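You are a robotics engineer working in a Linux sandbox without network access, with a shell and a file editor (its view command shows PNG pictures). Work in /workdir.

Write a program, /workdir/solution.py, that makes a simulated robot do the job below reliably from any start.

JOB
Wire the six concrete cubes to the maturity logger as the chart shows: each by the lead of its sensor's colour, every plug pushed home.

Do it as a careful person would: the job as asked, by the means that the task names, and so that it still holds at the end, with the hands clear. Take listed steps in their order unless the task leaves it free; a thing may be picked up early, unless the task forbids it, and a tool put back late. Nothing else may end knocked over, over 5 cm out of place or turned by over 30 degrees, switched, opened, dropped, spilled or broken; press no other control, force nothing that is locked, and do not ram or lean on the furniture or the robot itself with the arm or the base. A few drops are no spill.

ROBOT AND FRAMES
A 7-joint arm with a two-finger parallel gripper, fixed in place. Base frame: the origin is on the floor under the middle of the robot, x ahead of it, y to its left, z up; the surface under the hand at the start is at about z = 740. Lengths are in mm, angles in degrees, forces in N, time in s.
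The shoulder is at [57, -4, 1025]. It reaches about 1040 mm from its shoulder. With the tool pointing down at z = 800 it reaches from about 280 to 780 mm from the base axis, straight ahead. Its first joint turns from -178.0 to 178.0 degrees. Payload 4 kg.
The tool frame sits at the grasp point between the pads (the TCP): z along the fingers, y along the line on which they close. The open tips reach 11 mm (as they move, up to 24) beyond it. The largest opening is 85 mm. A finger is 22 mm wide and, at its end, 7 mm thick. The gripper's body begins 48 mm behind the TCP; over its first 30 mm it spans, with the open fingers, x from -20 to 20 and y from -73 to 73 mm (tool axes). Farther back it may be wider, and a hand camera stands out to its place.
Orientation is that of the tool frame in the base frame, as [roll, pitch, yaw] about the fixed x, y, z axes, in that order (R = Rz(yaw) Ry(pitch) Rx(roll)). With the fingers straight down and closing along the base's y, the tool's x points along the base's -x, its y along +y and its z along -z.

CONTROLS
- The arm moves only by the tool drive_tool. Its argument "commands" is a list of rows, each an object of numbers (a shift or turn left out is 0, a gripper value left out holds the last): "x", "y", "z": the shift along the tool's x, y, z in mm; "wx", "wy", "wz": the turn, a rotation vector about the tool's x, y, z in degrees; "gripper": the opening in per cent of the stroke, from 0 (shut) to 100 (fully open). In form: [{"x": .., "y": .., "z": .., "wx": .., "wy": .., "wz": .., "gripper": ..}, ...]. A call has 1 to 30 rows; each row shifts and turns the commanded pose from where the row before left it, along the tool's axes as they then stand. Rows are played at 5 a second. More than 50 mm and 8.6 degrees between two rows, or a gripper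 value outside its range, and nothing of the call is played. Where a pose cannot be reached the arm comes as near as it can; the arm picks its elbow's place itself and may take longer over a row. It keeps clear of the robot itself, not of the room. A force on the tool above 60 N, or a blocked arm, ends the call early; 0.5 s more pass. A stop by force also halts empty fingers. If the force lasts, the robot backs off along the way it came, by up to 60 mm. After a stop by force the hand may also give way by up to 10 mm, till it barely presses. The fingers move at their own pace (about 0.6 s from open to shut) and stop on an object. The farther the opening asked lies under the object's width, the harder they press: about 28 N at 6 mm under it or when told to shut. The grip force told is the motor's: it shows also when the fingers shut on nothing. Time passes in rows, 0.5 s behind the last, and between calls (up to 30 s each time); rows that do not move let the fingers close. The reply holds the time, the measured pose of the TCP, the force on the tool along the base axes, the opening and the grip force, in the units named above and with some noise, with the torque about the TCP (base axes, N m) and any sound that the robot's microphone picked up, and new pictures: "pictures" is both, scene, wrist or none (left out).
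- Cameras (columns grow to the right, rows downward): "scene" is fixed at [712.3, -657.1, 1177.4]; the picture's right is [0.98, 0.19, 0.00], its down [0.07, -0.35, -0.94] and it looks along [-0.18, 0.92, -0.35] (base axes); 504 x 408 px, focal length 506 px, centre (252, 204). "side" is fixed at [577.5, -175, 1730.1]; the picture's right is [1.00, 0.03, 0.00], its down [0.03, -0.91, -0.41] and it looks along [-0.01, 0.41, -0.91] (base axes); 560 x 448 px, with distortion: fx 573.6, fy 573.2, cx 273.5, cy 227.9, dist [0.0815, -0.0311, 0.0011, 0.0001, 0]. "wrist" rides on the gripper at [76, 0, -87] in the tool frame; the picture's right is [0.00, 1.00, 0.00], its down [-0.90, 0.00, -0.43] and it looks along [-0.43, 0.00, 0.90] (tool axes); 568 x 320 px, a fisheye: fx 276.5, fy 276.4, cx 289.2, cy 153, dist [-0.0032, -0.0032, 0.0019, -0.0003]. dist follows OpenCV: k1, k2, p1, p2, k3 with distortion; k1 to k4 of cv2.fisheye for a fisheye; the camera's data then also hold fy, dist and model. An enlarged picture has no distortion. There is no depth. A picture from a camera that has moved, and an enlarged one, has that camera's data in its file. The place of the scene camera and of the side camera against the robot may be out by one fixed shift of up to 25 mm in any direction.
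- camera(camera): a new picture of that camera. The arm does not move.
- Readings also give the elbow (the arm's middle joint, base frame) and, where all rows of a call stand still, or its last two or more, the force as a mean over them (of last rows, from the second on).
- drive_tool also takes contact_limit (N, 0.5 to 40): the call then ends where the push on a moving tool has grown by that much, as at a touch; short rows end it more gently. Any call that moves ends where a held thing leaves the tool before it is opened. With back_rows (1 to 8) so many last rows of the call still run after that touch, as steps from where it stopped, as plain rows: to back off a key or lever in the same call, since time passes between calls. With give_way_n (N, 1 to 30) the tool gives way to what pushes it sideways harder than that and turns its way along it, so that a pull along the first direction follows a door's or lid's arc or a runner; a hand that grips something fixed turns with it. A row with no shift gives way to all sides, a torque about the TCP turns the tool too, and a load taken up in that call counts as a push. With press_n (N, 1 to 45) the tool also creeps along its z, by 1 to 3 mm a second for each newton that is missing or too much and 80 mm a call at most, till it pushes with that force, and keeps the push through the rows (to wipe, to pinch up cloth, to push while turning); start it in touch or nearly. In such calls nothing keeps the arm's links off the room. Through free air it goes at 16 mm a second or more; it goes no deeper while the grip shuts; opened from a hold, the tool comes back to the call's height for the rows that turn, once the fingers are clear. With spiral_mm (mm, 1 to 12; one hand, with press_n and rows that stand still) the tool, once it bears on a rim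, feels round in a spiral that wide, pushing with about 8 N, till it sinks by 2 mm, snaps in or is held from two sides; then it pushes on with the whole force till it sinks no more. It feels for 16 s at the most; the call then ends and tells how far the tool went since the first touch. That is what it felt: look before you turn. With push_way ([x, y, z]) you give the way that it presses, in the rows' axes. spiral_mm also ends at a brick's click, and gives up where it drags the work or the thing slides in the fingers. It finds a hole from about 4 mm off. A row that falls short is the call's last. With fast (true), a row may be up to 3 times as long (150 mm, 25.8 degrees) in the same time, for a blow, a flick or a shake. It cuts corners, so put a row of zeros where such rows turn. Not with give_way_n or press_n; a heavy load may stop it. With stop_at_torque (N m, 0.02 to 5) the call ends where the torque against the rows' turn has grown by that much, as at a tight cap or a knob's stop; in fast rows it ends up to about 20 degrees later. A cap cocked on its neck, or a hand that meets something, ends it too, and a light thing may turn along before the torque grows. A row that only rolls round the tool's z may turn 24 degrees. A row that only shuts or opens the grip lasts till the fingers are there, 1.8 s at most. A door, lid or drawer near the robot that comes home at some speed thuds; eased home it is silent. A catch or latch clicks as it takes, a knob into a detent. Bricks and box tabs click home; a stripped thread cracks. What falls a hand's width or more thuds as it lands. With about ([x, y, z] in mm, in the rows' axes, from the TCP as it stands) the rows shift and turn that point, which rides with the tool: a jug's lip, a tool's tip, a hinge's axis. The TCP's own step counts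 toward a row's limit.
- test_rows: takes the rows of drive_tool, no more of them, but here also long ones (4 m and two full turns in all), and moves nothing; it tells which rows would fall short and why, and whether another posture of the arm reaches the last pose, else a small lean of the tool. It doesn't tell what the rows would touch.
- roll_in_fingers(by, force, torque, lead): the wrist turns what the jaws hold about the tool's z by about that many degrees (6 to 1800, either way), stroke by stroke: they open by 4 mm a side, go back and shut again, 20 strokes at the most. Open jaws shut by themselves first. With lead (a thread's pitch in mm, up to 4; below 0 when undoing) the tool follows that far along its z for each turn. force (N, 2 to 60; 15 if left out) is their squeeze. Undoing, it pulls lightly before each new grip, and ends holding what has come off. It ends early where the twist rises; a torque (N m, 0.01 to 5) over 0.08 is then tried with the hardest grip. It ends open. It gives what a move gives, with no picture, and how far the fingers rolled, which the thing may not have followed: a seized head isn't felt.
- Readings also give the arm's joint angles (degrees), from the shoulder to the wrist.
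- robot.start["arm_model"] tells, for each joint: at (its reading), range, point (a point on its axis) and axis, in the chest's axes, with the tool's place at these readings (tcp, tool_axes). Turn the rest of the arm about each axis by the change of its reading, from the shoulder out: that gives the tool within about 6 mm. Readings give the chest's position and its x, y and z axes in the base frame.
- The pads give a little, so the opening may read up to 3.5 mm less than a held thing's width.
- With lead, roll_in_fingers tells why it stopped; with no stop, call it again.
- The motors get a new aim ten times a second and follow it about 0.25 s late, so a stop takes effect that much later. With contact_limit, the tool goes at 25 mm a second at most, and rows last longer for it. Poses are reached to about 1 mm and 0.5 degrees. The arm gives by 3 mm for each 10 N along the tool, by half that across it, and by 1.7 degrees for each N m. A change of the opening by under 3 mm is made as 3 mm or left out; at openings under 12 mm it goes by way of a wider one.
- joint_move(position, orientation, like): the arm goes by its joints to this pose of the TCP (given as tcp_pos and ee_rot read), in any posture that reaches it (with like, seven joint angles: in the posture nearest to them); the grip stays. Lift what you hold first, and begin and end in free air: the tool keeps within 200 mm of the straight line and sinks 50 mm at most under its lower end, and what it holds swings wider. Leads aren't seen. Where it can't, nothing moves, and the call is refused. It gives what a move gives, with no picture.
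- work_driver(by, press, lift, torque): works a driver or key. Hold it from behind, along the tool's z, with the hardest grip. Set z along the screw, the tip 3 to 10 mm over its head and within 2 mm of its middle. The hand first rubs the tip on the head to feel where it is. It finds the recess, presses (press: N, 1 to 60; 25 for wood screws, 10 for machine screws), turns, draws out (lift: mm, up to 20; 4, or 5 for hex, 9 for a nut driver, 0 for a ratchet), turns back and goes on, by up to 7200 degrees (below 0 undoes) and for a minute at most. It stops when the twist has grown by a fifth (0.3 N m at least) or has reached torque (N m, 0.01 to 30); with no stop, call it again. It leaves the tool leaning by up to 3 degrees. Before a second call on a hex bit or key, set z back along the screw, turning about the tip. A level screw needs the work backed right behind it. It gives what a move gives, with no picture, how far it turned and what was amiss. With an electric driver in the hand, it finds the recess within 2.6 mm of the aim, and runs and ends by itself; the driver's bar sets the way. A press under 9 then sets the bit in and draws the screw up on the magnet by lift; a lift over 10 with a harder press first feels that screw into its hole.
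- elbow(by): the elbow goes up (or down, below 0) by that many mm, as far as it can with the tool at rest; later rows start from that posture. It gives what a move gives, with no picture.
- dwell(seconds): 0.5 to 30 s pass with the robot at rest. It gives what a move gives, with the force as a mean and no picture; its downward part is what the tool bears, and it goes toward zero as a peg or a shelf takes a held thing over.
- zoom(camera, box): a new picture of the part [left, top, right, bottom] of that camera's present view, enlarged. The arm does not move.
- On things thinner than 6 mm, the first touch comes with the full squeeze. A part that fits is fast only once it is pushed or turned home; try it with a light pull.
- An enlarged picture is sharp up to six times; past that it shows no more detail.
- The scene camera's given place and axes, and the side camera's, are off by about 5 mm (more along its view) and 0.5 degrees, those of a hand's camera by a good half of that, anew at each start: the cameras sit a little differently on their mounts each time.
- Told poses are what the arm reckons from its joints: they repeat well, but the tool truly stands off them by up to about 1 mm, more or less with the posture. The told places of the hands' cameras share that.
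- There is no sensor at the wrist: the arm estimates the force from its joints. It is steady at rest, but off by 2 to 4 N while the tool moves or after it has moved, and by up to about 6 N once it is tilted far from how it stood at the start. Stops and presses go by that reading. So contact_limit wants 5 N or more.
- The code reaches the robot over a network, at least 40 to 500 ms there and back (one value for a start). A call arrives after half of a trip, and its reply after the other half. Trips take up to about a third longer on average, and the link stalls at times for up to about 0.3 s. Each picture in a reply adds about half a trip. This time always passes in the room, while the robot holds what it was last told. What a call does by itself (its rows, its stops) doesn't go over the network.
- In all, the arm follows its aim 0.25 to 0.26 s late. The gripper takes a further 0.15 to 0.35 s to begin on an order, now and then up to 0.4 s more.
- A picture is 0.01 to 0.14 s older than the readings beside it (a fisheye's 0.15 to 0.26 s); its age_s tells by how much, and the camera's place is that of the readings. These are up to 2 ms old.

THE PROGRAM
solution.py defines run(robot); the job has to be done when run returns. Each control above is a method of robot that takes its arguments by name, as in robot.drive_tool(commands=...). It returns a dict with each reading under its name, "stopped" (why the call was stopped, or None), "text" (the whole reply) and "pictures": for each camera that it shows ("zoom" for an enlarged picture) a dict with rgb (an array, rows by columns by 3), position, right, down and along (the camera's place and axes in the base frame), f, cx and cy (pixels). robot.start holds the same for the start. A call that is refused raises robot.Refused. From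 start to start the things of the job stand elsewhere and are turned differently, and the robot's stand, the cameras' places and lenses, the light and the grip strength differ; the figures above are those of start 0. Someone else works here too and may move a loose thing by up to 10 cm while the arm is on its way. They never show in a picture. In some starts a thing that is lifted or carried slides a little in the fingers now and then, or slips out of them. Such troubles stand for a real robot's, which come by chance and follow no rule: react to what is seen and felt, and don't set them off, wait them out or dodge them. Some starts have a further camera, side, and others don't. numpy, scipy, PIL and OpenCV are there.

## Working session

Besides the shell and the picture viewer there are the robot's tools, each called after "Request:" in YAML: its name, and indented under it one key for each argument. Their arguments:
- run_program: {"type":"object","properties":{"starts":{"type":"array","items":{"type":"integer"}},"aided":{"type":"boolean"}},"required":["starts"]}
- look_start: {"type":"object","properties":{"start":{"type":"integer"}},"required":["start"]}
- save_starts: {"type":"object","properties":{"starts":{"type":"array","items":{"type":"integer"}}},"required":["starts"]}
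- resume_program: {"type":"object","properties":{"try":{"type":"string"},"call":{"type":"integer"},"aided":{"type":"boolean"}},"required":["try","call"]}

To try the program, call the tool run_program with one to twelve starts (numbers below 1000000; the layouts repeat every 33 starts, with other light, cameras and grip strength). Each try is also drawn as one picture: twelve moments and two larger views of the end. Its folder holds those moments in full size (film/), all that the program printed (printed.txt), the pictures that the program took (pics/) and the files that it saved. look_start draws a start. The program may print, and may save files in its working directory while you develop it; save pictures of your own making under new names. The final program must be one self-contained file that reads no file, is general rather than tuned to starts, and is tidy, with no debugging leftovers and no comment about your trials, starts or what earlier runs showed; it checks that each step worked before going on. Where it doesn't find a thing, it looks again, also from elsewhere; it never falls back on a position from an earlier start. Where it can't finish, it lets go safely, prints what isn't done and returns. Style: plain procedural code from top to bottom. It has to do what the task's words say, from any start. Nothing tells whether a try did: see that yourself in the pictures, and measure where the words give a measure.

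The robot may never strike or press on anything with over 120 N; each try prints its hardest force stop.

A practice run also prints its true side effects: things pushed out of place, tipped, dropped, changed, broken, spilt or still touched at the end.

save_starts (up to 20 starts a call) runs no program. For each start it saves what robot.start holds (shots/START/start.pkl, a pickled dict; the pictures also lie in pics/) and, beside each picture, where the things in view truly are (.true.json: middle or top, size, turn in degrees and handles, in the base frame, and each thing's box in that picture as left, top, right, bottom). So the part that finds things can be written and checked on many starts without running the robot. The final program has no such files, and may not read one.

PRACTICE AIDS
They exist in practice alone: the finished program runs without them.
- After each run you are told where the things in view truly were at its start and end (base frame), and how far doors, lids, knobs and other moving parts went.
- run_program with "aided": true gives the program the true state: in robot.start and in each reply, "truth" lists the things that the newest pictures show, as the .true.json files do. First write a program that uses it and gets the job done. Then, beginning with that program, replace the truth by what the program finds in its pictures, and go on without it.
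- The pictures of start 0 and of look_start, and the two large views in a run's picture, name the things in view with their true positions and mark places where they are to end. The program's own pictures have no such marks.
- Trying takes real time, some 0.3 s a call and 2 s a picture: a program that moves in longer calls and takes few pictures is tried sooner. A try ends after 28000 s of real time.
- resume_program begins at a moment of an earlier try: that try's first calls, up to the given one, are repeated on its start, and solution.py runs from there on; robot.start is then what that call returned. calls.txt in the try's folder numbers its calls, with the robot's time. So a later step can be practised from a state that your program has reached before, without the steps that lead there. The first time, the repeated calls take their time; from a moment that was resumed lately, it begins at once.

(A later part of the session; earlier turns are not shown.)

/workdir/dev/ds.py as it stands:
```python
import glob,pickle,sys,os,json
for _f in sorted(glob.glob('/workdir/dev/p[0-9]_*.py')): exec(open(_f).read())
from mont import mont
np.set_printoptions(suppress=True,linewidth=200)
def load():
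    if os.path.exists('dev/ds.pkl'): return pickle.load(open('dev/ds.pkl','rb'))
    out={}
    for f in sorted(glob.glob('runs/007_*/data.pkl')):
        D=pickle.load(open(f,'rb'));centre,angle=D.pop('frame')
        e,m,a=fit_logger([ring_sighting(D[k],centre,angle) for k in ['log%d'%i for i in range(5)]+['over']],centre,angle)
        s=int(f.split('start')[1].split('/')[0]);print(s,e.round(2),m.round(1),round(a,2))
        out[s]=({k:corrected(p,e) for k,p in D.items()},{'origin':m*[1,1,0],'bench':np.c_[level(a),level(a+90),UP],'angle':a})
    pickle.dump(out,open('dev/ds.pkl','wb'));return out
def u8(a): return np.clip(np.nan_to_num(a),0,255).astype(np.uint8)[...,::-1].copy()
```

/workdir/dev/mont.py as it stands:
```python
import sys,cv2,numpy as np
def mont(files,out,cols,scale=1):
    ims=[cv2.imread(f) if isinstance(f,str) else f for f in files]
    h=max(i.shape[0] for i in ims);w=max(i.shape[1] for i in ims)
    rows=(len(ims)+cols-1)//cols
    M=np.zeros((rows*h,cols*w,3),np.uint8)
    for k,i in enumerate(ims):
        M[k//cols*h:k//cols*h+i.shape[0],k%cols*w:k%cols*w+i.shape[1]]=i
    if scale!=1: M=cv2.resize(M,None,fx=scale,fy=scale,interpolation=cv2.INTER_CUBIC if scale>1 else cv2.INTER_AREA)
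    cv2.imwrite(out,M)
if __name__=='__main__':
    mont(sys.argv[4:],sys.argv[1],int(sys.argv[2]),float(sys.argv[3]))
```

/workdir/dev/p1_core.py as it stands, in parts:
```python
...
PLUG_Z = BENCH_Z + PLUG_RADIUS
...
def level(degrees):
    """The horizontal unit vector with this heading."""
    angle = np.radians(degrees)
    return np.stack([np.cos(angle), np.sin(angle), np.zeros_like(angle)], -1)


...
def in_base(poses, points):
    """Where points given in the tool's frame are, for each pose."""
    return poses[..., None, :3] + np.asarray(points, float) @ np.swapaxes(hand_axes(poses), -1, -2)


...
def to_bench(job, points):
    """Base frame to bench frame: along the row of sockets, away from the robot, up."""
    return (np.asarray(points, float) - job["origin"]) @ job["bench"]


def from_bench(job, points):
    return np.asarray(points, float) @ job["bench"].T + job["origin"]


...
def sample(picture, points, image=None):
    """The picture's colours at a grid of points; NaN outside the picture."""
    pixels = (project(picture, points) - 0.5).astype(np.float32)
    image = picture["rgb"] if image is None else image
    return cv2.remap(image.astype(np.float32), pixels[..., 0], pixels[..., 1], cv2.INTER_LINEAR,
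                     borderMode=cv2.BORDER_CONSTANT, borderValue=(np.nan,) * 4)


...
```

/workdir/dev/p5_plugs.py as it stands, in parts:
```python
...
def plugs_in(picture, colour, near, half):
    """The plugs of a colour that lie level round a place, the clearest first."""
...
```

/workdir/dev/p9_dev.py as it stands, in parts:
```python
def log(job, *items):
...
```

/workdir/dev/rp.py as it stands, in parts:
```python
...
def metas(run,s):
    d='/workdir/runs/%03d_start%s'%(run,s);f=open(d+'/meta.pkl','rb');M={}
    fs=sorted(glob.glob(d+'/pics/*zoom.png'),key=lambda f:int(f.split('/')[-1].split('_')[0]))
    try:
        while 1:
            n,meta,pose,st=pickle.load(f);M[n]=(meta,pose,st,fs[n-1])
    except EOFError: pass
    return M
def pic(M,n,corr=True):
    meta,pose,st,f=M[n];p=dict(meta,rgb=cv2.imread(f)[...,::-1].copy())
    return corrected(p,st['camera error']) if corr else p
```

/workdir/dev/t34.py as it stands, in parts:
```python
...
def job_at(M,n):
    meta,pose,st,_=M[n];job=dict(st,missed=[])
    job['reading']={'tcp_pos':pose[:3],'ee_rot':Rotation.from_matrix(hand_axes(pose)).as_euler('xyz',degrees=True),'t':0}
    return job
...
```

```bash
cd /workdir; cat dev/p8*.py; cat dev/p4*.py
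```

```text
# ---------------------------------------------------------------- plugging in

def socket_place(job, colour, end):
    if end == "sensor":
        return job["sensors"][colour]
    return socket_places(from_bench(job, [0, 0, LOGGER_TOP]), job["angle"])[job["channels"][colour] - 1]


def upright_at(held, hole, facing):
    """The poses with a held plug upright and its tip at a hole."""
    return pose_with(held["middle"] + PIN_TIP * held["pin"], hole, facing, -np.degrees(np.arctan2(held["pin"][0], held["pin"][2])))


def plugging_pose(job, held, hole):
    """The pose in which to put a held plug into a hole, with the hand on the side away from the leads if it can be."""
    facing = job["angle"] + np.arange(-180, 180, 5.0)
    poses = upright_at(held, hole, facing)
    spare = spare_at(job, poses, [-16, 30]).max(1)
    lowest = shifted(poses, UP * -14)
    room = hand_room(job, lowest, 18)
    cost = 0.2 * np.abs(wrap(facing - heading(hole - from_bench(job, [0, 600, 0])))) + habit(job, poses)
    cost += 2 * np.maximum(7 - spare, 0) + 2 * np.maximum(8 - room, 0) + 1000 * ((spare < 1.5) | (room < -1))
    cost += np.clip(5 - hand_room(job, lowest, 18, job["stems"].values()), 0, 15)
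    return poses[cost.argmin()]


def carrying_costs(job, held, hole):
    """For each posture of the arm at a grasp, how much harder than from the best it is to carry the plug to a hole."""
    over_hole, lifted = shifted(plugging_pose(job, held, hole), UP * 30), shifted(held["pose"], UP * 35)
    spare = spare_at(job, over_hole, [0, -45])[0]
    start_costs = np.maximum(14 - spare, 0) + 200 * np.maximum(2 - spare, 0)
    costs, _ = ways_to(job, over_hole, postures(job, over_hole)[0][0], start_costs, lifted, True, CARRY_HEIGHT, 35)
    return np.minimum(2 * (costs - costs.min()), 300)


def next_aim(tried):
    """Where by a hole to set the pin down, along the hand's facing and across it: the likeliest place not yet tried."""
    aims = np.transpose(combinations(np.arange(-5, 6, 0.25), np.arange(-3, 3.1, 0.5)))
    near_tried = (cdist(aims, np.reshape(tried, (-1, 2))) < 1.8).any(1)
    return aims[np.argmin(np.linalg.norm((aims - [1, 0]) * [1, 1.7], axis=1) + 20 * near_tried)]


def feel_for_hole(job, held, grip, hole, facing):
    """Set the pin down at a hole; where it doesn't sink in, look where it has landed and aim anew.

    Tells how the plug sits in the fingers once it is in, or None.
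    """
    ways, tried = level(np.array([facing, facing + 90])), []
    for _ in range(7):
        pose = upright_at(grip, hole + next_aim(tried) @ ways, facing)
        rise = max(hole[2] + 4 - tip_of(job, grip)[2], 2 * len(tried[:1]))
        go(job, shifted(present_pose(job), UP * rise), shifted(pose, UP * (4 if tried else 18)), shifted(pose, UP * 4), step=12)
        go(job, shifted(pose, UP * -16), step=1.6, contact_limit=12)
        depth, before = pose[2] - present_pose(job)[2], grip
        grip = look_at_grip(job, held, (grip["slide"] - 9, grip["slide"] + 4))
        log(job, " poke", next_aim(tried), "depth", depth, "fit", grip["slide"], round(grip["swing"]), grip["score"], "tip", np.r_[ways @ (tip_of(job, grip) - hole), (tip_of(job, grip) - hole)[2]])  # DEV
        if not holding(job) or grip["score"] < 0.5 or abs(grip["swing"] - before["swing"]) > 14:
            break
        if depth > 5.8 and tip_of(job, grip)[2] < hole[2] - 4.5:
            return dict(before, middle=before["middle"] + min(grip["slide"] - before["slide"], 0) * before["pin"])
        if not sits_well(grip, 5):
            break
        tried.append(ways @ (tip_of(job, grip) - hole))
    go(job, shifted(present_pose(job), UP * (30 + max(depth, 0))), step=10)
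    return None


def tip_of(job, grip):
    return in_base(present_pose(job), [grip["middle"] + PIN_TIP * grip["pin"]])[0]


def set_in(job, held, end, blind):
    """Carry a held plug to its socket and stand it in the hole; 'blind' allows that where the hole doesn't show.

    Tells the pose in which the fingers can then push on the plug's shoulder, or None, and whether the hole showed.
    """
    hole = socket_place(job, held["colour"], end)
    pose = plugging_pose(job, held, hole)
    if not travel(job, shifted(pose, UP * 30), CARRY_HEIGHT, 45):
        log(job, " CARRY FAILED", job["reading"]["gripper_width"])  # DEV
        job["failed"].append(pose)
        return None, True
    picture = close_up(job, hole + 35 * UP, 58)
    grip = grip_seen(picture, present_pose(job), held, (-14, 12))
    seen, match = hole_near(picture, hole, 4 if end == "logger" else 15)
    shows = match > 0.7 + 0.012 * np.linalg.norm(seen - hole)
    log(job, " hole", "facing", wrap(pose[3] - job["angle"]), match, (seen - hole) @ level(np.array([pose[3], pose[3] + 90])).T, "fit", grip["slide"], round(grip["swing"]), grip["score"])  # DEV
    job["held"] = held  # DEV
    if holding(job) and sits_well(grip, 4) and (shows or blind):
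        grip = feel_for_hole(job, held, grip, seen if shows else hole, pose[3])
        if grip:
            now = present_pose(job)
            shoulder = in_base(now, [grip["middle"] + BARREL_BACK * grip["pin"]])[0]
            return pose_with(PAD_CORNER, shoulder + 3 * UP, now[3], np.clip(now[4], -50, -30)), shows
    return None, shows


def bear_down(job, clicks):
    """Push straight down harder and harder till a click is heard, seat the plug with one more push and ease off.

    A plug jams under a small sideways force and topples if the hand follows it far, so the hand gives way only a little.
    """
    pose = present_pose(job)
    ways = np.array([-UP, -level(pose[3]), -level(pose[3] + 90)])
    at_rest = np.array(note(job, job["robot"].dwell(seconds=0.5))["wrist_force"])

    def push_with(wanted, most):
        moved = ways @ (in_base(present_pose(job), [PAD_CORNER]) - in_base(pose, [PAD_CORNER]))[0]
        step = GIVE * (wanted + ways @ (job["reading"]["wrist_force"] - at_rest))
        step[1:] = np.clip(moved[1:] + step[1:], -1.5, 1.5) - moved[1:]
        step = np.clip(step, [-25, -3, -3], [most, 3, 3])
        shift = (step - [0, 0.1 * step[0], 0]) @ ways @ hand_axes(pose) / 3
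        note(job, job["robot"].drive_tool(commands=[dict(zip("xyz", map(float, shift)))] * 3 + [{"x": 0.0}] * 3))
        log(job, "  bear", wanted, step, -ways @ (job["reading"]["wrist_force"] - at_rest), -ways @ (in_base(present_pose(job), [PAD_CORNER]) - in_base(pose, [PAD_CORNER]))[0], job["reading"]["gripper_width"], job["clicks"] - clicks, job["reading"]["stopped"] or "")  # DEV

    for wanted in PUSHES:
        if job["clicks"] > clicks or job["reading"]["stopped"] or present_pose(job)[2] < pose[2] - 18:
            break
        push_with(wanted, 10)
    if job["clicks"] > clicks:
        push_with((26, 0, 0), 10)
    push_with((3, 0, 0), 0)


def push_home(job, pose, clicks):
    """Shut the fingers on the boot of a plug that stands in its socket and push it home. Tells whether they met it."""
    met, misses = False, 0
    for _ in range(4):
        set_fingers(job, 19)
        for _ in range(3):
            if miss(job, pose) > 2:
                go(job, pose, step=10)
        width = set_fingers(job, 0)
        log(job, " boot", width, (present_pose(job) - pose)[:3])  # DEV
        if width > 9:
            pose = shifted(pose, UP * 3)
        elif width > 2:
            met = True
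            bear_down(job, clicks)
        else:
            met, misses, pose = False, misses + 1, shifted(pose, UP * -2.5)
        log(job, " push", width, "click", job["clicks"] - clicks)  # DEV
        close_up(job, in_base(pose, [PAD_CORNER])[0] - 13 * UP, 40)  # DEV
        if met and job["clicks"] > clicks or misses == 2:
            break
    return met


def note_plug(job, colour, end, stands):
    """Add or remove the obstacles that a plug in a socket and its lead make."""
    hole = socket_place(job, colour, end)
    for kind, size in (("obstacles", [11, 11, 38]), ("stems", [8, 8, 90]), ("cables", [70, 70, 80])):
        job[kind].pop((colour, end, "plug"), None)
        if stands:
            job[kind][colour, end, "plug"] = block(hole + UP * size[2] / 2, job["angle"], size)


def hole_open(picture, hole):
    return hole_near(picture, hole, 6)[1] > 0.8


def finish_plug(job, colour, end, clicks):
    """Push a standing plug home and draw the hand back; it no longer counts as standing if it clicked or is gone."""
    pose, hole = job["standing"][colour, end], socket_place(job, colour, end)
    away = -45 * hand_axes(pose)[:, 2]
    if miss(job, pose) > 40:
        set_fingers(job, 30)
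        if not travel(job, shifted(pose, away), onward=35):
            return
    met = push_home(job, pose, clicks)
    let_go(job, 20, away)
    if job["clicks"] > clicks:
        job["plugged"].add((colour, end))
    elif met and not hole_open(close_up(job, hole + 15 * UP, 50), hole):
        note_plug(job, colour, end, True)
        return
    del job["standing"][colour, end]
    note_plug(job, colour, end, job["clicks"] > clicks)


def stand_plug(job, colour, end):
    """Find a loose plug of a colour and stand it in its socket, trying again where a step fails.

    Tells the pose in which to push on it, or None, and the count of clicks before it went in.
    """
    other = "sensor" if end == "logger" else "logger"
    anchor = socket_place(job, colour, other) if (colour, other, "plug") in job["obstacles"] else None
    held, laid, swings, blind, in_doubt = None, None, 0, end == "logger", False
    for _ in range(14):
        hole, clicks = socket_place(job, colour, end), job["clicks"]
        if held and held["firm"]:
            pose, shows = set_in(job, held, end, blind)
            if pose is not None:
                return pose, clicks
            held = dict(held, firm=False) if holding(job) else None
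            in_doubt = not (shows or blind)
        elif held:
            held, laid = lay_down(job, held, anchor, hole, may_swing=not in_doubt and swings % 3 < 2)
            job["fallen"], swings = False, swings + 1
        else:
            if in_doubt:
                find_cube_again(job, colour)
                blind, in_doubt = True, False
            if laid:
                pose = grasp_poses(laid["place"] - PINCH * level(laid["heading"]), laid["heading"], PICK_TILT, 0, OPENING)
                plug, grasp, laid = laid, {"kind": "plugging", "pose": pose}, None
            else:
                plug, grasp = choose_plug(job, colour)
                if not plug:
                    break
            plug, grasp = come_over(job, plug, grasp, hole)
            held = plug and take(job, plug, grasp)
    if held:
        lay_down(job, held, anchor, hole, may_swing=False)
    return None, job["clicks"]


def connect(job, colour, end):
    """Put a plug of a colour into the logger or the sensor and push it home."""
    job.update(failed=[], missed=[], mistaken=[], fallen=False)
    log(job, "==", colour, end)  # DEV
    for _ in range(3):
        clicks = job["clicks"]
        if (colour, end) not in job["standing"]:
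            pose, clicks = stand_plug(job, colour, end)
            if pose is None:
                return
            job["standing"][colour, end] = pose
        finish_plug(job, colour, end, clicks)
        if (colour, end) in job["plugged"] or (colour, end) in job["standing"]:
            return
        job["fallen"] = True


def lead_order(job):
    """The colours in the order of work: a lead before those it lies on, and else the one nearest to the row first.

    A lead drawn out from under a loose one drags it along, and a far lead would come to lie on the nearer ones.
    """
    lies_on = np.zeros((len(COLOURS),) * 2, bool)
    for along in (250, -250):
        place = from_bench(job, [along, 215, BENCH_Z])
        lies_on |= crossings(look_at(job, place, 370, 220, 0, job["angle"] + 90), place, 250) > 0
    place, distance, least = bench_views(job, FIRST_VIEWS)[0]
    picture = overview(job, place, distance)
    plugs = [loose_plugs(job, picture, colour, place, 0.7 * distance, least) for colour in COLOURS]
    aways = np.array([np.mean([to_bench(job, plug["place"])[1] for plug in pair] or [400]) for pair in plugs])
    drawbacks = 1000 * lies_on.T + np.maximum(aways[:, None] - aways, 0)
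    order = min(permutations(range(len(COLOURS))), key=lambda order: np.triu(drawbacks[np.ix_(order, order)]).sum())
    log(job, "order", [COLOURS[i] for i in order], [COLOURS[i][0] + "/" + COLOURS[j][0] for i, j in zip(*np.nonzero(lies_on))])  # DEV
    return [COLOURS[index] for index in order]


def inspect(job):
    """Look along the row and strike every socket whose hole shows off the list of those that are done."""
    for along in (-315, 0, 315):
        picture = look_at(job, from_bench(job, [along, 20, CUBE_TOP]), 340, 200, 15)
        for colour, end in sorted(job["plugged"]):
            hole = socket_place(job, colour, end)
            if abs(to_bench(job, hole)[0] - along) < 180 and hole_open(picture, hole):
                log(job, "DOUBT", colour, end)  # DEV
                if hole_open(look_at(job, hole, 220, 50, 35, job["angle"] + 90), hole):
                    log(job, "OPEN", colour, end)  # DEV
                    job["plugged"].remove((colour, end))
                    note_plug(job, colour, end, False)
        log(job, "moved", moved_cubes(job, picture, along))  # DEV


def run(robot):
    job = {"robot": robot, "reading": robot.start, "arm": arm_sizes(robot.start), "camera error": np.zeros(6), "clicks": 0,
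           "obstacles": {}, "walls": [POST], "cables": {}, "stems": {}, "sensors": {}, "standing": {}, "plugged": set(),
           "failed": [], "missed": [], "mistaken": []}
    job["lens"] = lens_in_tool(job)
    for step, thing in ((find_logger, "logger"), (find_cubes, "six cubes"), (find_chart, "chart")):
        if not step(job):
            print(f"Nothing is wired: the {thing} could not be made out.")
            return
    job["first"] = dict(job["sensors"])  # DEV
    ends = left = [(colour, end) for colour in lead_order(job) for end in ("logger", "sensor")]
    for _ in range(3):
        for colour, end in left:
            connect(job, colour, end)
        inspect(job)
        left = [item for item in ends if item not in job["plugged"]]
        if not left:
            break
    for colour, end in left:
        print(f"Not done: the {colour} lead is not home in its {end}.")
    print("plugged", len(job["plugged"]), "t", job["reading"]["t"])  # DEV


# ---------------------------------------------------------------- reading the chart

def oblongs(mask):
    """The left and right ends, in pixels, of the three largest oblong patches in a mask."""
    mask = cv2.morphologyEx(mask.astype(np.uint8), cv2.MORPH_OPEN, np.ones((7, 7)))
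    found = []
    for outline in sorted(cv2.findContours(mask, cv2.RETR_EXTERNAL, cv2.CHAIN_APPROX_NONE)[0], key=len, reverse=True):
        box = cv2.minAreaRect(outline)
        if cv2.contourArea(outline) > 0.7 * np.prod(box[1]) and 2 < max(box[1]) / min(box[1]) < 7:
            corners = np.array(sorted(cv2.boxPoints(box).tolist())) + 0.5
            found.append(corners.reshape(2, 2, 2).mean(1))
    return found[:3]


def swatches_in(picture):
    """The chart's coloured swatches, top row first: one oblong of each colour, in a close column."""
    shares = colour_shares(picture["rgb"], np.median(picture["rgb"].max(2)))
    columns = [np.array(column) for column in product(*[oblongs(shares[name] > 0.5) for name in HUES])]
    if not columns:
        return []
    column = min(columns, key=lambda ends: ends[:, :, 0].std(0).sum() + 0.2 * ends[:, :, 1].std(0).sum())
    return sorted(zip(HUES, column), key=lambda item: item[1][:, 1].mean())


def on_chart(stand, right, up):
    """Points on the chart, whose lower edge has its middle and heading in 'stand'."""
    axes = Rotation.from_euler("ZX", [stand[2], -CHART_LEAN], degrees=True).as_matrix()
    right, up = np.broadcast_arrays(right, up)
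    return np.array([stand[0], stand[1], BENCH_Z]) + right[..., None] * axes[:, 0] + up[..., None] * axes[:, 2]


def glyph(ink):
    """A mask of a digit, cut to its outline and brought to a common size."""
    left, top, width, height = cv2.boundingRect(ink)
    cut = cv2.resize(ink[top:top + height, left:left + width].astype(np.float32), (16, 24), interpolation=cv2.INTER_AREA)
    cut = cv2.GaussianBlur(cut, (0, 0), 1.0)
    return (cut - cut.mean()).ravel() / (cut.std() * np.sqrt(cut.size) + 1e-9)


def read_chart(picture, angle):
    """Each colour's channel and where the chart stands; None if it doesn't read clearly."""
    swatches = swatches_in(picture)
    if not swatches:
        return None
    pixels = np.array([ends for _, ends in swatches])
    ends = SWATCH_COLUMN + np.array([-0.5, 0.5]) * SWATCH_SIZE[0]
    guess = [*at_height(picture, pixels[-1, 0], BENCH_Z + CHART_ROWS[-1])[:2], angle]
    fits = [least_squares(lambda stand: (project(picture, on_chart(stand, ends, np.delete(CHART_ROWS, gap)[:, None]))
                                         - pixels).ravel(), guess) for gap in range(6)]
    white_row = int(np.argmin([fit.cost for fit in fits]))
    stand, names = fits[white_row].x, [name for name, _ in swatches]
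    names.insert(white_row, "white")

    glyphs = []
    for height in CHART_ROWS:
        cell = on_chart(stand, DIGIT_COLUMN + np.arange(-40, 40, 0.5), height - np.arange(-24, 24, 0.5)[:, None])
        grey = np.nan_to_num(sample(picture, cell).mean(2))
        ink = (grey < (np.median(grey) + np.percentile(grey, 1)) / 2).astype(np.uint8)
        _, labels, stats, middles = cv2.connectedComponentsWithStats(ink)
        tall = [i for i in range(1, len(stats)) if 32 < stats[i, cv2.CC_STAT_HEIGHT] < 70]
        if not tall:
            return None
        glyphs.append(glyph((labels == min(tall, key=lambda i: np.linalg.norm(middles[i] - [80, 48]))).astype(np.uint8)))
    drawn = [glyph(cv2.polylines(np.zeros((110, 80), np.uint8), [np.int32(pen) * 5 + 12], False, 1, 13)) for pen in DIGITS]
    likeness = np.array(glyphs) @ np.array(drawn).T
    rows, digits = linear_sum_assignment(-likeness)
    if likeness[rows, digits].min() < 0.6 or fits[white_row].cost > 200:
        return None
    return {name: int(digit) + 1 for name, digit in zip(names, digits)}, stand
```

```bash
cd /workdir; cat dev/lg.sh dev/ends.py dev/multi.py dev/rp.py dev/t34.py; ls runs/023* | head -30; ls runs/023*/ ; bash dev/lg.sh 23 37 135 158
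```

```text
#!/bin/bash
# lg.sh RUN START [from to]
sed -n "${3:-1},${4:-999}p" /workdir/runs/$(printf %03d $1)_start$2/log.txt | sed 's/\.0\([],)]\)/\1/g; s/((\([0-9.]*\)),/(\1,/g; s/, /,/g; s/stopped in row [0-9]*: //; s/; the commanded pose is now the measured one//' | cut -c1-220
import sys,glob,cv2,numpy as np
from mont import mont
ims=[]
for run in sorted(glob.glob('/workdir/runs/%s_start*'%sys.argv[1].zfill(3))):
    if len(sys.argv)>3 and run.split('start')[1] not in sys.argv[3:]: continue
    fs=sorted(glob.glob(run+'/pics/*zoom.png'),key=lambda f:int(f.split('/')[-1].split('_')[0]))
    for f in fs[-3:]:
        i=cv2.imread(f)[:430];cv2.putText(i,run.split('start')[1],(5,35),0,1.2,(255,0,255),3);ims.append(i)
mont(ims,'/workdir/dev/b.png',3 if len(ims)<=12 else 6,float(sys.argv[2]))
import sys,glob,cv2,numpy as np
from mont import mont
# multi.py RUN cols scale s:n-m ...
ims=[]
for a in sys.argv[4:]:
    s,r=a.split(':');run='/workdir/runs/%s_start%s'%(sys.argv[1].zfill(3),s)
    fs=sorted(glob.glob(run+'/pics/*zoom.png'),key=lambda f:int(f.split('/')[-1].split('_')[0]))
    for part in r.split(','):
        x,*y=part.split('-')
        for n in range(int(x),int(y[0] if y else x)+1):
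            i=cv2.imread(fs[n-1]);cv2.putText(i,'%s#%d'%(s,n),(5,i.shape[0]-15),0,1.5,(255,0,255),3);ims.append(i)
mont(ims,'/workdir/dev/a.png',int(sys.argv[2]),float(sys.argv[3]))
from ds import *
def metas(run,s):
    d='/workdir/runs/%03d_start%s'%(run,s);f=open(d+'/meta.pkl','rb');M={}
    fs=sorted(glob.glob(d+'/pics/*zoom.png'),key=lambda f:int(f.split('/')[-1].split('_')[0]))
    try:
        while 1:
            n,meta,pose,st=pickle.load(f);M[n]=(meta,pose,st,fs[n-1])
    except EOFError: pass
    return M
def pic(M,n,corr=True):
    meta,pose,st,f=M[n];p=dict(meta,rgb=cv2.imread(f)[...,::-1].copy())
    return corrected(p,st['camera error']) if corr else p
from rp import *
import time
def job_at(M,n):
    meta,pose,st,_=M[n];job=dict(st,missed=[])
    job['reading']={'tcp_pos':pose[:3],'ee_rot':Rotation.from_matrix(hand_axes(pose)).as_euler('xyz',degrees=True),'t':0}
    return job
def draw(p,plug,near,grasp,txt,half=75,sc=2.0):
    g=top_grid(np.array([*plug['place'][:2],plug['place'][2]-3]),half,1/sc)
    im=u8(sample(p,g));px=lambda q:(int(round((q[0]-g[0,0,0])*sc)),int(round((g[0,0,1]-q[1])*sc)))
    for key,col in(('others',(0,0,0)),('plugs',(255,0,255))):
        m=np.uint8(gaps_at(near[key],g)<0.5);cs,_=cv2.findContours(m,cv2.RETR_LIST,cv2.CHAIN_APPROX_NONE);cv2.drawContours(im,cs,-1,col,1)
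    for q in near['covers']: cv2.circle(im,px(q),1,(255,255,0),-1)
    for q in near['lead'][0]: cv2.circle(im,px(q),2,(0,128,255),-1)
    if grasp:
        for sy in(-1,1):
            o=grasp['opening']/2;c=in_base(grasp['pose'],[[x,sy*y,PAD_END] for x,y in((-11,o),(11,o),(11,o+7),(-11,o+7))])
            cv2.polylines(im,[np.array([px(q) for q in c])],True,(0,0,255),1)
    cv2.putText(im,txt,(2,14),0,0.5,(200,0,0),2);return im
if __name__=='__main__':
  ims=[];cnt={};T=[]
  for d in sorted(glob.glob('runs/020_start*')):
    s=d.split('start')[1]
    if len(sys.argv)>1 and s not in sys.argv[1:]: continue
    M=metas(20,s);L=[l.replace(', ',',').split() for l in open(d+'/log.txt')]
    for i,w in enumerate(L):
        if w[2]=='==': col,end=w[3:5]
        if w[2]=='near' and w[3]!='[]' and L[i+1][2]=='take':
            if s=='17' and int(w[1][1:])>85: continue
            n=int(w[1][1:]);job=job_at(M,n);p=pic(M,n);pose=M[n][1]
            c=in_base(pose,[[0,0,20]])[0];c[2]=PLUG_Z
            pl=loose_plugs(job,p,col,c,50,0.36)
            if not pl: print(s,n,'none');continue
            plug=min(pl,key=lambda q:np.linalg.norm(q['place']-c))
            t=time.time();near=surroundings(p,plug);g=grasp_for(job,plug,p);T.append(time.time()-t)
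            tk=L[i+1];old='plugging' if tk[3]=='True' else 'fetching';k=g and g['kind']
            bad=not 9<float(tk[7])<13.5
            key=(old,k,bad);cnt[key]=cnt.get(key,0)+1
            if k!=old or len(near['covers']) or bad:
                ims.append(draw(p,plug,near,g,'%s#%d %s %s>%s %d t%.0f w%.0f'%(s,n,col[0],old[0],k and k[0],g['cost'] if g else 0,float(tk[5]),float(tk[7]))))
  print(cnt,np.mean(T),len(ims));mont(ims,'dev/a.png',6)
runs/023_start28:
calls.txt
film
film.png
log.txt
meta.pkl
pics
printed.txt
solution.py

runs/023_start29:
calls.txt
film
film.png
log.txt
meta.pkl
pics
printed.txt
solution.py

runs/023_start30:
calls.txt
film
film.png
log.txt
meta.pkl
pics
printed.txt
solution.py

runs/023_start28/:
calls.txt
film
film.png
log.txt
meta.pkl
pics
printed.txt
solution.py

runs/023_start29/:
calls.txt
film
film.png
log.txt
meta.pkl
pics
printed.txt
solution.py

runs/023_start30/:
calls.txt
film
film.png
log.txt
meta.pkl
pics
printed.txt
solution.py

runs/023_start31/:
calls.txt
film
film.png
log.txt
meta.pkl
pics
printed.txt
solution.py

runs/023_start32/:
calls.txt
film
film.png
log.txt
meta.pkl
pics
printed.txt
solution.py

runs/023_start34/:
calls.txt
film
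film.png
log.txt
meta.pkl
pics
printed.txt
solution.py

runs/023_start37/:
calls.txt
film
film.png
log.txt
meta.pkl
pics
printed.txt
solution.py

runs/023_start38/:
calls.txt
film
film.png
log.txt
meta.pkl
pics
printed.txt
solution.py

runs/023_start40/:
calls.txt
film
film.png
log.txt
meta.pkl
pics
printed.txt
solution.py

runs/023_start44/:
calls.txt
film
film.png
log.txt
meta.pkl
pics
printed.txt
solution.py

runs/023_start50/:
calls.txt
film
film.png
log.txt
meta.pkl
pics
printed.txt
solution.py

runs/023_start58/:
calls.txt
film
film.png
log.txt
meta.pkl
pics
printed.txt
solution.py
764 #48 == white sensor
764 #48   way 17.99 17.99 n 3 turn 132.61 flips 0 top 1019.77 q [-37,24,0,84,0,54,0]
776 #49   way 0.52 0.52 n 1 turn 16.81 flips 0 top 1020.00 q [-20,18,0,102,0,41,0]
782 #50   way 1.43 1.43 n 2 turn -26.38 flips 0 top 970.33 q [-47,45,0,55,0,62,0]
790 #51   way 2.37 2.37 n 1 turn -3.02 flips 0 top 969.84 q [-50,13,0,115,0,35,0]
797 #52   way 0.55 0.55 n 1 turn 21.01 flips 0 top 999.77 q [-29,-3,0,122,0,43,0]
802 #53   way 1.52 1.52 n 1 turn -5.74 flips 0 top 1000.29 q [-35,33,0,85,0,44,0]
808 #54 white [(0.78,[-173,149,746],56)] ('fetching',64,[0,0,0],False)
812 #54   way 0.26 0.26 n 1 turn 0.71 flips 0 top 940.00 q [-23,39,0,93,0,48,-11]
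816 #55  near []
816 #55   way 0.50 0.50 n 1 turn -3.59 flips 0 top 1019.77 q [-37,24,0,84,0,54,0]
823 #56   way 0.52 0.52 n 1 turn 16.96 flips 0 top 1019.60 q [-20,18,0,102,0,41,-0]
830 #57   way 1.44 1.44 n 2 turn -26.47 flips 0 top 969.77 q [-47,45,0,55,0,62,0]
838 #58   way 2.37 2.37 n 1 turn -2.77 flips 0 top 971.04 q [-50,13,0,115,0,35,-0]
845 #59   way 0.55 0.55 n 1 turn 20.95 flips 0 top 999.77 q [-29,-3,0,122,0,43,0]
850 #60   way 1.52 1.52 n 1 turn -5.93 flips 0 top 999.40 q [-35,33,0,85,0,44,0]
857 #61   way 4.20 4.20 n 1 turn -67.14 flips 0 top 939.80 q [-28,33,0,88,21,55,-86]
865 #62   way 3.59 3.59 n 1 turn 88.52 flips 0 top 969.77 q [-13,11,0,113,0,38,0]
874 #63   way 2.66 2.66 n 2 turn -40.17 flips 0 top 969.77 q [-53,52,0,42,0,68,-0]
883 #64   way 2.91 2.91 n 3 turn 59.36 flips 0 top 970.79 q [6,10,0,114,0,38,0]
894 #65   way 10.51 10.51 n 3 turn -65.20 flips 0 top 970.10 q [-59,63,0,23,0,66,0]
908 #66   way 33.09 33.09 n 4 turn 27.11 flips 0 top 1050.00 q [2,-20,22,122,13,59,-17]
924 #67   way 19.81 19.81 n 3 turn 12.53 flips 0 top 969.77 q [-75,35,0,74,-17,61,63]
935 #68 == purple logger
```

```bash
cd /workdir/dev; python3 multi.py 23 3 0.9 37:49-50,54-56,61; bash lg.sh 23 37 1 6;  bash lg.sh 23 37 114 135
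```

```text
0 #0   way 3.96 3.96 n 1 turn 125.93 flips 0 top 1043.64 q [-54,8,0,102,0,52,-0]
8 #1   way 0.22 0.22 n 1 turn 3.53 flips 0 top 1039.50 q [-51,8,0,107,0,47,0]
11 #2   way 7.98 7.98 n 1 turn -99.86 flips 0 top 1014.90 q [-35,35,0,80,17,73,-121]
22 #3   way 7.73 7.73 n 1 turn 49.96 flips 0 top 940.00 q [-52,30,0,87,-2,64,-48]
28 #4   way 37.21 37.21 n 5 turn 95.10 flips 0 top 1050.00 q [-101,13,0,115,-57,71,125]
46 #5   way 18.34 18.34 n 3 turn 4.88 flips 0 top 940.00 q [-49,30,0,87,2,64,48]
663 #41 == white logger
663 #41   way 11.87 11.87 n 3 turn 77.79 flips 0 top 1050.00 q [-37,24,0,84,0,54,0]
674 #42   way 0.52 0.52 n 1 turn 16.81 flips 0 top 1020.30 q [-20,18,0,102,0,41,-0]
681 #43 white [(0.53,[-80,213,746],5)] ('fetching',62,[0,10,0],False)
685 #43   way 3.32 3.32 n 1 turn -64.31 flips 0 top 969.70 q [-24,47,0,77,11,51,-67]
692 #44  near [(0.37,[0.2,1.5],-1)]
692 #44  grasp ('fetching',50,False,True)
703 #44  take fetching touch 0.84 width 11.70 miss 2.34 up 1.20
705 #44  spot [-80,250] turn 0.00 cost 2.93
705 #44   way 1.46 1.46 n 2 turn -0.04 flips 0 top 835.00 q [-23,51,0,68,11,57,-69]
712 #44  laid True 0.22 11.30 swing True
722 #44  take plugging touch 0.53 width 11.70 miss 2.51 up 1.20
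723 #45  grip 2.80 0 1.06
725 #45   way 18.13 18.13 n 4 turn -83.61 flips 0 top 980.00 q [-78,29,0,94,-45,64,-68]
738 #46  hole facing -80.00 0.85 [0.2,-0.2] fit 4.20 3 1.00
746 #47  poke [1,0] depth 11.43 fit 4.20 2 0.87 tip [0.1,0.4,-11.3]
751 #47  boot 6.60 [0.2,0.1,-0.2]
754 #47   bear (18,0,0) [8.1,0,0] [10.4,-2.1,-0] [-2.4,0.2,0.3] 6.60 1 
756 #47   bear (26,0,0) [7,1,0] [23.2,0.5,-2.3] [-2.4,0.1,0.3] 6.60 1 
758 #47   bear (3,0,0) [-9.1,-0.2,1] [7.1,-0.7,0.7] [-2.5,0,0.2] 6.60 1 
758 #47  push 6.60 click 1
764 #48 == white sensor
```

View /workdir/dev/a.png

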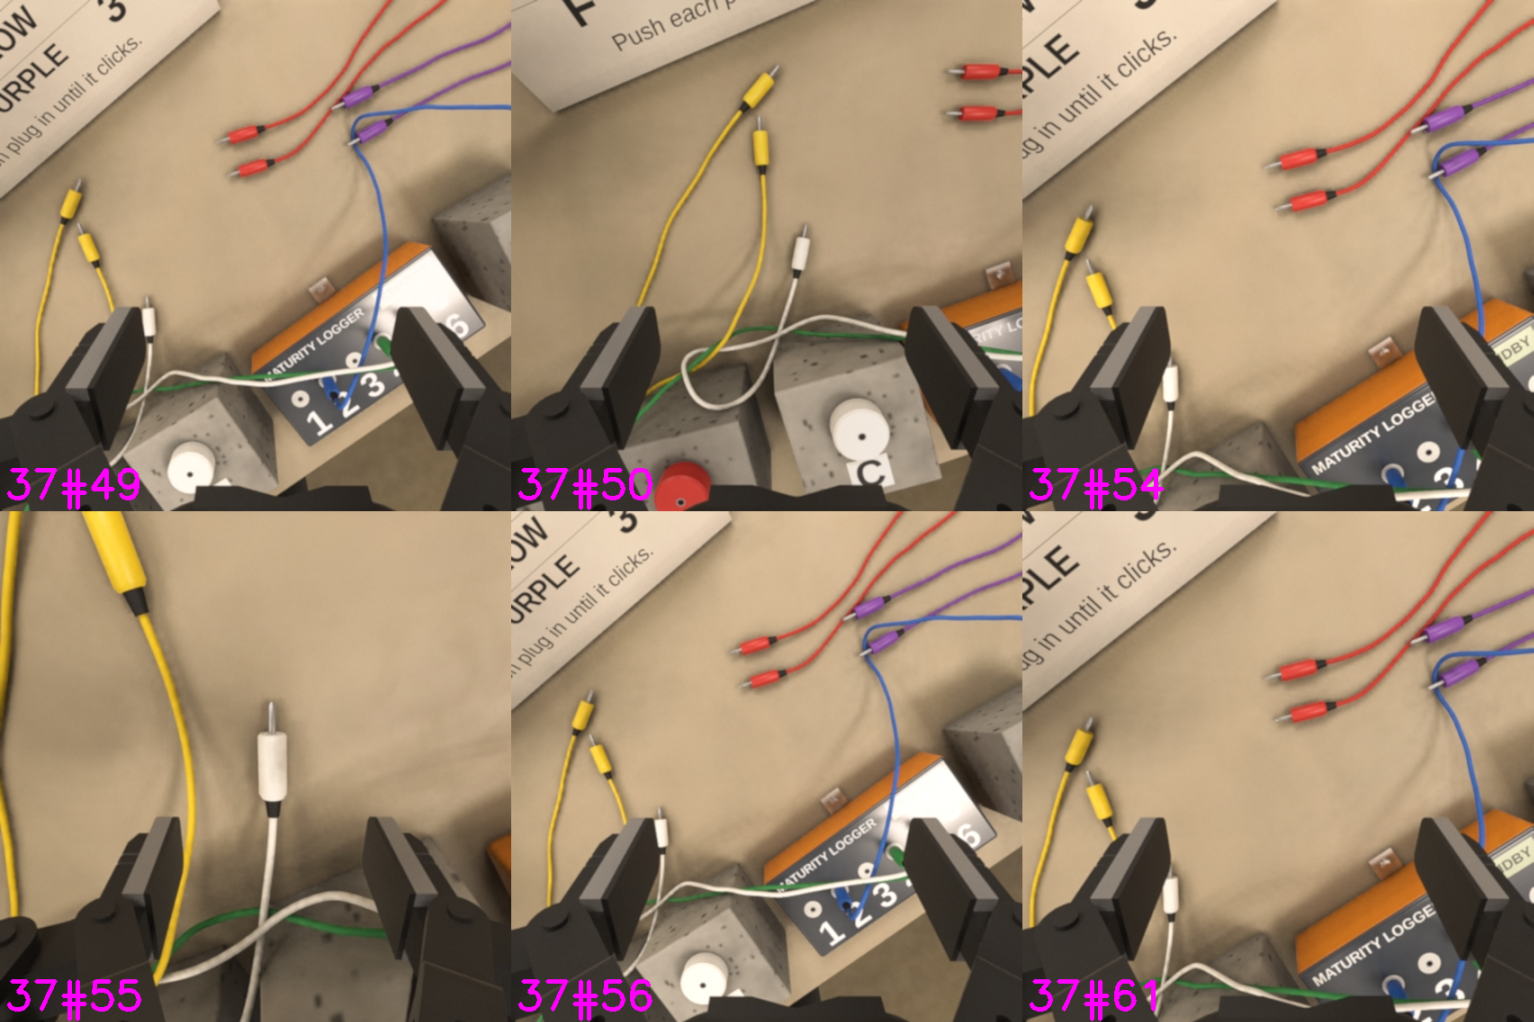

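```bash
cd /workdir; cat dev/ds.py | head -30; cat > dev/t36.py <<'E'
from t34 import *
M=metas(23,37)
for n in (49,50,54,55,56,61):
    p=pic(M,n);job=job_at(M,n)
    c=from_bench(job,[-173,149,746])
    pl=plugs_in(p,'white',c,60)
    usual=np.percentile(p['rgb'].max(2),65)
    print(n,usual,[(round(q['score'],2),to_bench(job,q['place']).round().tolist()) for q in pl], np.median(p['rgb'].reshape(-1,3),0))
    if pl:
        q=pl[0];pts=q['place']+np.arange(-12,10,3.)[None,:,None]*level(q['heading'])
        rgb=sample(p,pts)[0];print(rgb.round().astype(int).tolist(), (1-rgb.min(1)/rgb.max(1)).round(2))
E
python3 dev/t36.py
```

```text
import glob,pickle,sys,os,json
for _f in sorted(glob.glob('/workdir/dev/p[0-9]_*.py')): exec(open(_f).read())
from mont import mont
np.set_printoptions(suppress=True,linewidth=200)
def load():
    if os.path.exists('dev/ds.pkl'): return pickle.load(open('dev/ds.pkl','rb'))
    out={}
    for f in sorted(glob.glob('runs/007_*/data.pkl')):
        D=pickle.load(open(f,'rb'));centre,angle=D.pop('frame')
        e,m,a=fit_logger([ring_sighting(D[k],centre,angle) for k in ['log%d'%i for i in range(5)]+['over']],centre,angle)
        s=int(f.split('start')[1].split('/')[0]);print(s,e.round(2),m.round(1),round(a,2))
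        out[s]=({k:corrected(p,e) for k,p in D.items()},{'origin':m*[1,1,0],'bench':np.c_[level(a),level(a+90),UP],'angle':a})
    pickle.dump(out,open('dev/ds.pkl','wb'));return out
def u8(a): return np.clip(np.nan_to_num(a),0,255).astype(np.uint8)[...,::-1].copy()
49 196.0 [(np.float64(0.46), [-173.0, 151.0, 746.0])] [181. 156. 126.]
[[255, 246, 230], [255, 246, 230], [255, 246, 229], [255, 245, 227], [255, 245, 228], [254, 243, 226], [255, 245, 227], [255, 245, 228]] [0.1  0.1  0.1  0.11 0.11 0.11 0.11 0.11]
50 174.0 [(np.float64(0.44), [-170.0, 151.0, 746.0])] [162. 140. 109.]
[[238, 225, 210], [239, 228, 213], [241, 228, 213], [241, 229, 213], [241, 228, 214], [239, 227, 212], [241, 228, 213], [238, 226, 210]] [0.12 0.11 0.12 0.11 0.11 0.11 0.12 0.12]
54 208.0 [(np.float64(0.77), [-174.0, 149.0, 746.0])] [196. 168. 135.]
[[255, 255, 240], [255, 254, 241], [255, 255, 244], [255, 255, 244], [255, 255, 244], [255, 255, 243], [254, 254, 240], [255, 254, 242]] [0.06 0.05 0.04 0.04 0.04 0.05 0.06 0.05]
55 186.0 [(np.float64(0.24), [-172.0, 148.0, 746.0])] [172. 148. 112.]
[[255, 241, 223], [254, 239, 220], [248, 232, 212], [242, 226, 207], [244, 228, 209], [245, 230, 210], [246, 230, 211], [246, 230, 210]] [0.12 0.13 0.14 0.14 0.15 0.14 0.14 0.15]
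56 200.0 [(np.float64(0.57), [-173.0, 151.0, 746.0])] [185. 159. 129.]
[[255, 249, 232], [254, 249, 233], [255, 250, 234], [255, 251, 234], [255, 252, 236], [255, 253, 236], [255, 252, 235], [255, 251, 234]] [0.09 0.08 0.08 0.08 0.07 0.07 0.08 0.08]
61 200.0 [(np.float64(0.63), [-174.0, 149.0, 746.0])] [188. 161. 129.]
[[255, 249, 232], [255, 248, 231], [255, 251, 234], [254, 248, 232], [254, 249, 233], [254, 248, 232], [255, 249, 232], [255, 248, 232]] [0.09 0.09 0.08 0.09 0.09 0.09 0.09 0.09]
```

```bash
cd /workdir; cat > dev/t37.py <<'E'
from t34 import *
seen=set()
for d in sorted(glob.glob('runs/0[12]*_start*'),reverse=True):
    run=int(d[5:8]);s=d.split('start')[1]
    if s in seen or not os.path.exists(d+'/meta.pkl'): continue
    try: M=metas(run,s)
    except Exception as e: continue
    L=[l.replace(', ',',').split() for l in open(d+'/log.txt')]
    col=None;out=[]
    for i,w in enumerate(L):
        if len(w)<4: continue
        if w[2]=='==': col=w[3]
        if col=='white' and w[2]=='near' and w[3]!='[]':
            n=int(w[1][1:]);p=pic(M,n);pose=M[n][1]
            c=in_base(pose,[[0,0,20]])[0];c[2]=PLUG_Z
            pl=plugs_in(p,'white',c,60)
            if not pl: continue
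            q=pl[0];pts=q['place']+np.arange(-12,10,1.)[None,:,None]*level(q['heading'])+np.array([-3,0,3])[:,None,None]*level(q['heading']+90)
            rgb=np.nanmedian(sample(p,pts),(0,1));b=np.median(p['rgb'][:300].reshape(-1,3),0)
            out.append((q['score'],rgb,b))
    if not out: continue
    seen.add(s)
    st=M[max(M)][2]
    # sensor and cube colours
    sens=None
    for n in sorted(M):
        if n<7 or n>10: continue
        p=pic(M,n);pl=st['sensors']['white']
        face=pl+level(np.arange(0,360,3.))[:,None]*np.arange(8,16)[:,None]
        v=sample(p,face)
        if not np.isnan(v).any() and sens is None: sens=np.median(v,(0,1))
    sc,rgb,b=min(out,key=lambda o:o[1].max())
    f=lambda v:'%3d %.2f %.2f'%(v[1],v[0]/v[1],v[2]/v[1])
    print(run,'%3s'%s,'minscore %.2f'%min(o[0] for o in out),'| plug',f(rgb),'| bench',f(b),'| rel',f(b/rgb*100),'| sensor',f(sens) if sens is not None else '')
E
python3 dev/t37.py
```

```text
23  58 minscore 0.99 | plug 238 1.02 0.99 | bench 165 1.11 0.83 | rel  69 1.09 0.84 | sensor 254 1.00 1.00
23  50 minscore 1.00 | plug 205 0.99 0.98 | bench 145 1.07 0.85 | rel  70 1.08 0.87 | sensor 218 0.99 0.99
23  44 minscore 1.00 | plug 253 1.00 0.99 | bench 158 1.13 0.91 | rel  62 1.13 0.91 | sensor 254 1.00 1.00
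23  40 minscore 0.93 | plug 240 1.03 0.96 | bench 142 1.15 0.83 | rel  59 1.12 0.87 | sensor 254 1.00 1.00
23  38 minscore 0.32 | plug 167 1.09 0.85 | bench 173 1.20 0.94 | rel 103 1.10 1.10 | sensor 254 1.00 1.00
23  37 minscore 0.37 | plug 237 1.06 0.92 | bench 173 1.16 0.80 | rel  72 1.09 0.87 | sensor 242 1.04 0.95
23  34 minscore 0.88 | plug 254 1.00 1.00 | bench 178 1.13 0.89 | rel  69 1.13 0.89 | sensor 254 1.00 1.00
23  32 minscore 0.86 | plug 224 1.04 0.95 | bench 138 1.15 0.82 | rel  61 1.11 0.86 | sensor 222 1.03 0.97
23  31 minscore 0.33 | plug 211 1.09 0.93 | bench 228 1.10 0.85 | rel 107 1.01 0.91 | sensor 254 1.00 1.00
23  30 minscore 1.00 | plug 249 0.99 1.00 | bench 140 1.16 0.94 | rel  56 1.17 0.94 | sensor 254 1.00 1.00
23  29 minscore 0.93 | plug 237 1.02 0.95 | bench 158 1.15 0.84 | rel  66 1.13 0.88 | sensor 244 1.02 0.98
23  28 minscore 0.84 | plug 245 1.01 1.01 | bench 181 1.06 0.89 | rel  73 1.05 0.88 | sensor 255 1.00 1.00
22  23 minscore 0.42 | plug 246 0.93 1.01 | bench 148 1.13 0.89 | rel  60 1.21 0.88 | sensor 254 1.00 1.00
22  21 minscore 0.46 | plug 217 1.00 0.97 | bench 120 1.14 0.88 | rel  55 1.14 0.90 | sensor 250 0.99 1.00
20  27 minscore 0.96 | plug 254 1.00 1.00 | bench 185 1.09 0.83 | rel  72 1.09 0.83 | sensor 254 1.00 1.00
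20  26 minscore 0.45 | plug 204 1.02 0.93 | bench 159 1.08 0.82 | rel  77 1.06 0.89 | sensor 252 1.00 0.96
20  25 minscore 0.89 | plug 254 1.00 1.00 | bench 252 1.01 0.83 | rel  99 1.01 0.83 | sensor 254 1.00 1.00
20  24 minscore 0.89 | plug 218 0.97 1.01 | bench 131 1.01 0.85 | rel  60 1.04 0.84 | sensor 222 0.97 1.01
20  22 minscore 0.79 | plug 228 1.04 0.96 | bench 162 1.14 0.83 | rel  71 1.09 0.87 | sensor 249 1.02 0.99
20  20 minscore 0.89 | plug 240 1.00 0.98 | bench 167 1.05 0.87 | rel  69 1.06 0.89 | sensor 235 1.00 0.97
20  17 minscore 0.61 | plug 253 1.00 0.99 | bench 193 1.05 0.93 | rel  76 1.05 0.93 | sensor 238 1.00 0.99
20  16 minscore 1.00 | plug 235 1.02 0.97 | bench 146 1.13 0.87 | rel  61 1.11 0.90 | sensor 235 1.01 0.98
20  14 minscore 0.97 | plug 236 1.02 0.96 | bench 136 1.15 0.92 | rel  57 1.13 0.95 | sensor 254 1.00 1.00
20  12 minscore 0.96 | plug 219 1.00 1.00 | bench 174 1.10 0.83 | rel  79 1.10 0.83 | sensor 237 1.00 1.00
15   9 minscore 0.59 | plug 248 0.97 1.02 | bench 148 1.25 0.91 | rel  59 1.29 0.90 | sensor 254 1.00 1.00
15   8 minscore 0.82 | plug 230 1.05 0.94 | bench 155 1.12 0.81 | rel  67 1.07 0.87 | sensor 252 1.01 0.98
15   3 minscore 1.00 | plug 224 1.00 0.99 | bench 170 1.07 0.84 | rel  75 1.07 0.85 | sensor 250 0.99 1.00
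15  13 minscore 0.95 | plug 215 1.00 0.99 | bench 170 1.07 0.87 | rel  78 1.07 0.88 | sensor 254 1.00 1.00
15  10 minscore 0.69 | plug 221 1.05 0.94 | bench 116 1.20 0.81 | rel  52 1.14 0.86 | sensor 237 1.02 0.97
15   0 minscore 0.85 | plug 245 0.95 0.99 | bench 143 1.10 0.87 | rel  58 1.17 0.87 | sensor 244 0.94 1.02
11   6 minscore 1.00 | plug 202 0.98 0.99 | bench 148 1.07 0.84 | rel  73 1.09 0.84 | sensor 204 0.97 1.02
11   2 minscore 0.94 | plug 254 1.00 1.00 | bench 233 1.09 0.87 | rel  91 1.09 0.87 | sensor 254 1.00 1.00
11  15 minscore 1.00 | plug 252 1.01 0.97 | bench 174 1.10 0.85 | rel  68 1.09 0.88 | sensor 247 1.02 0.99
```

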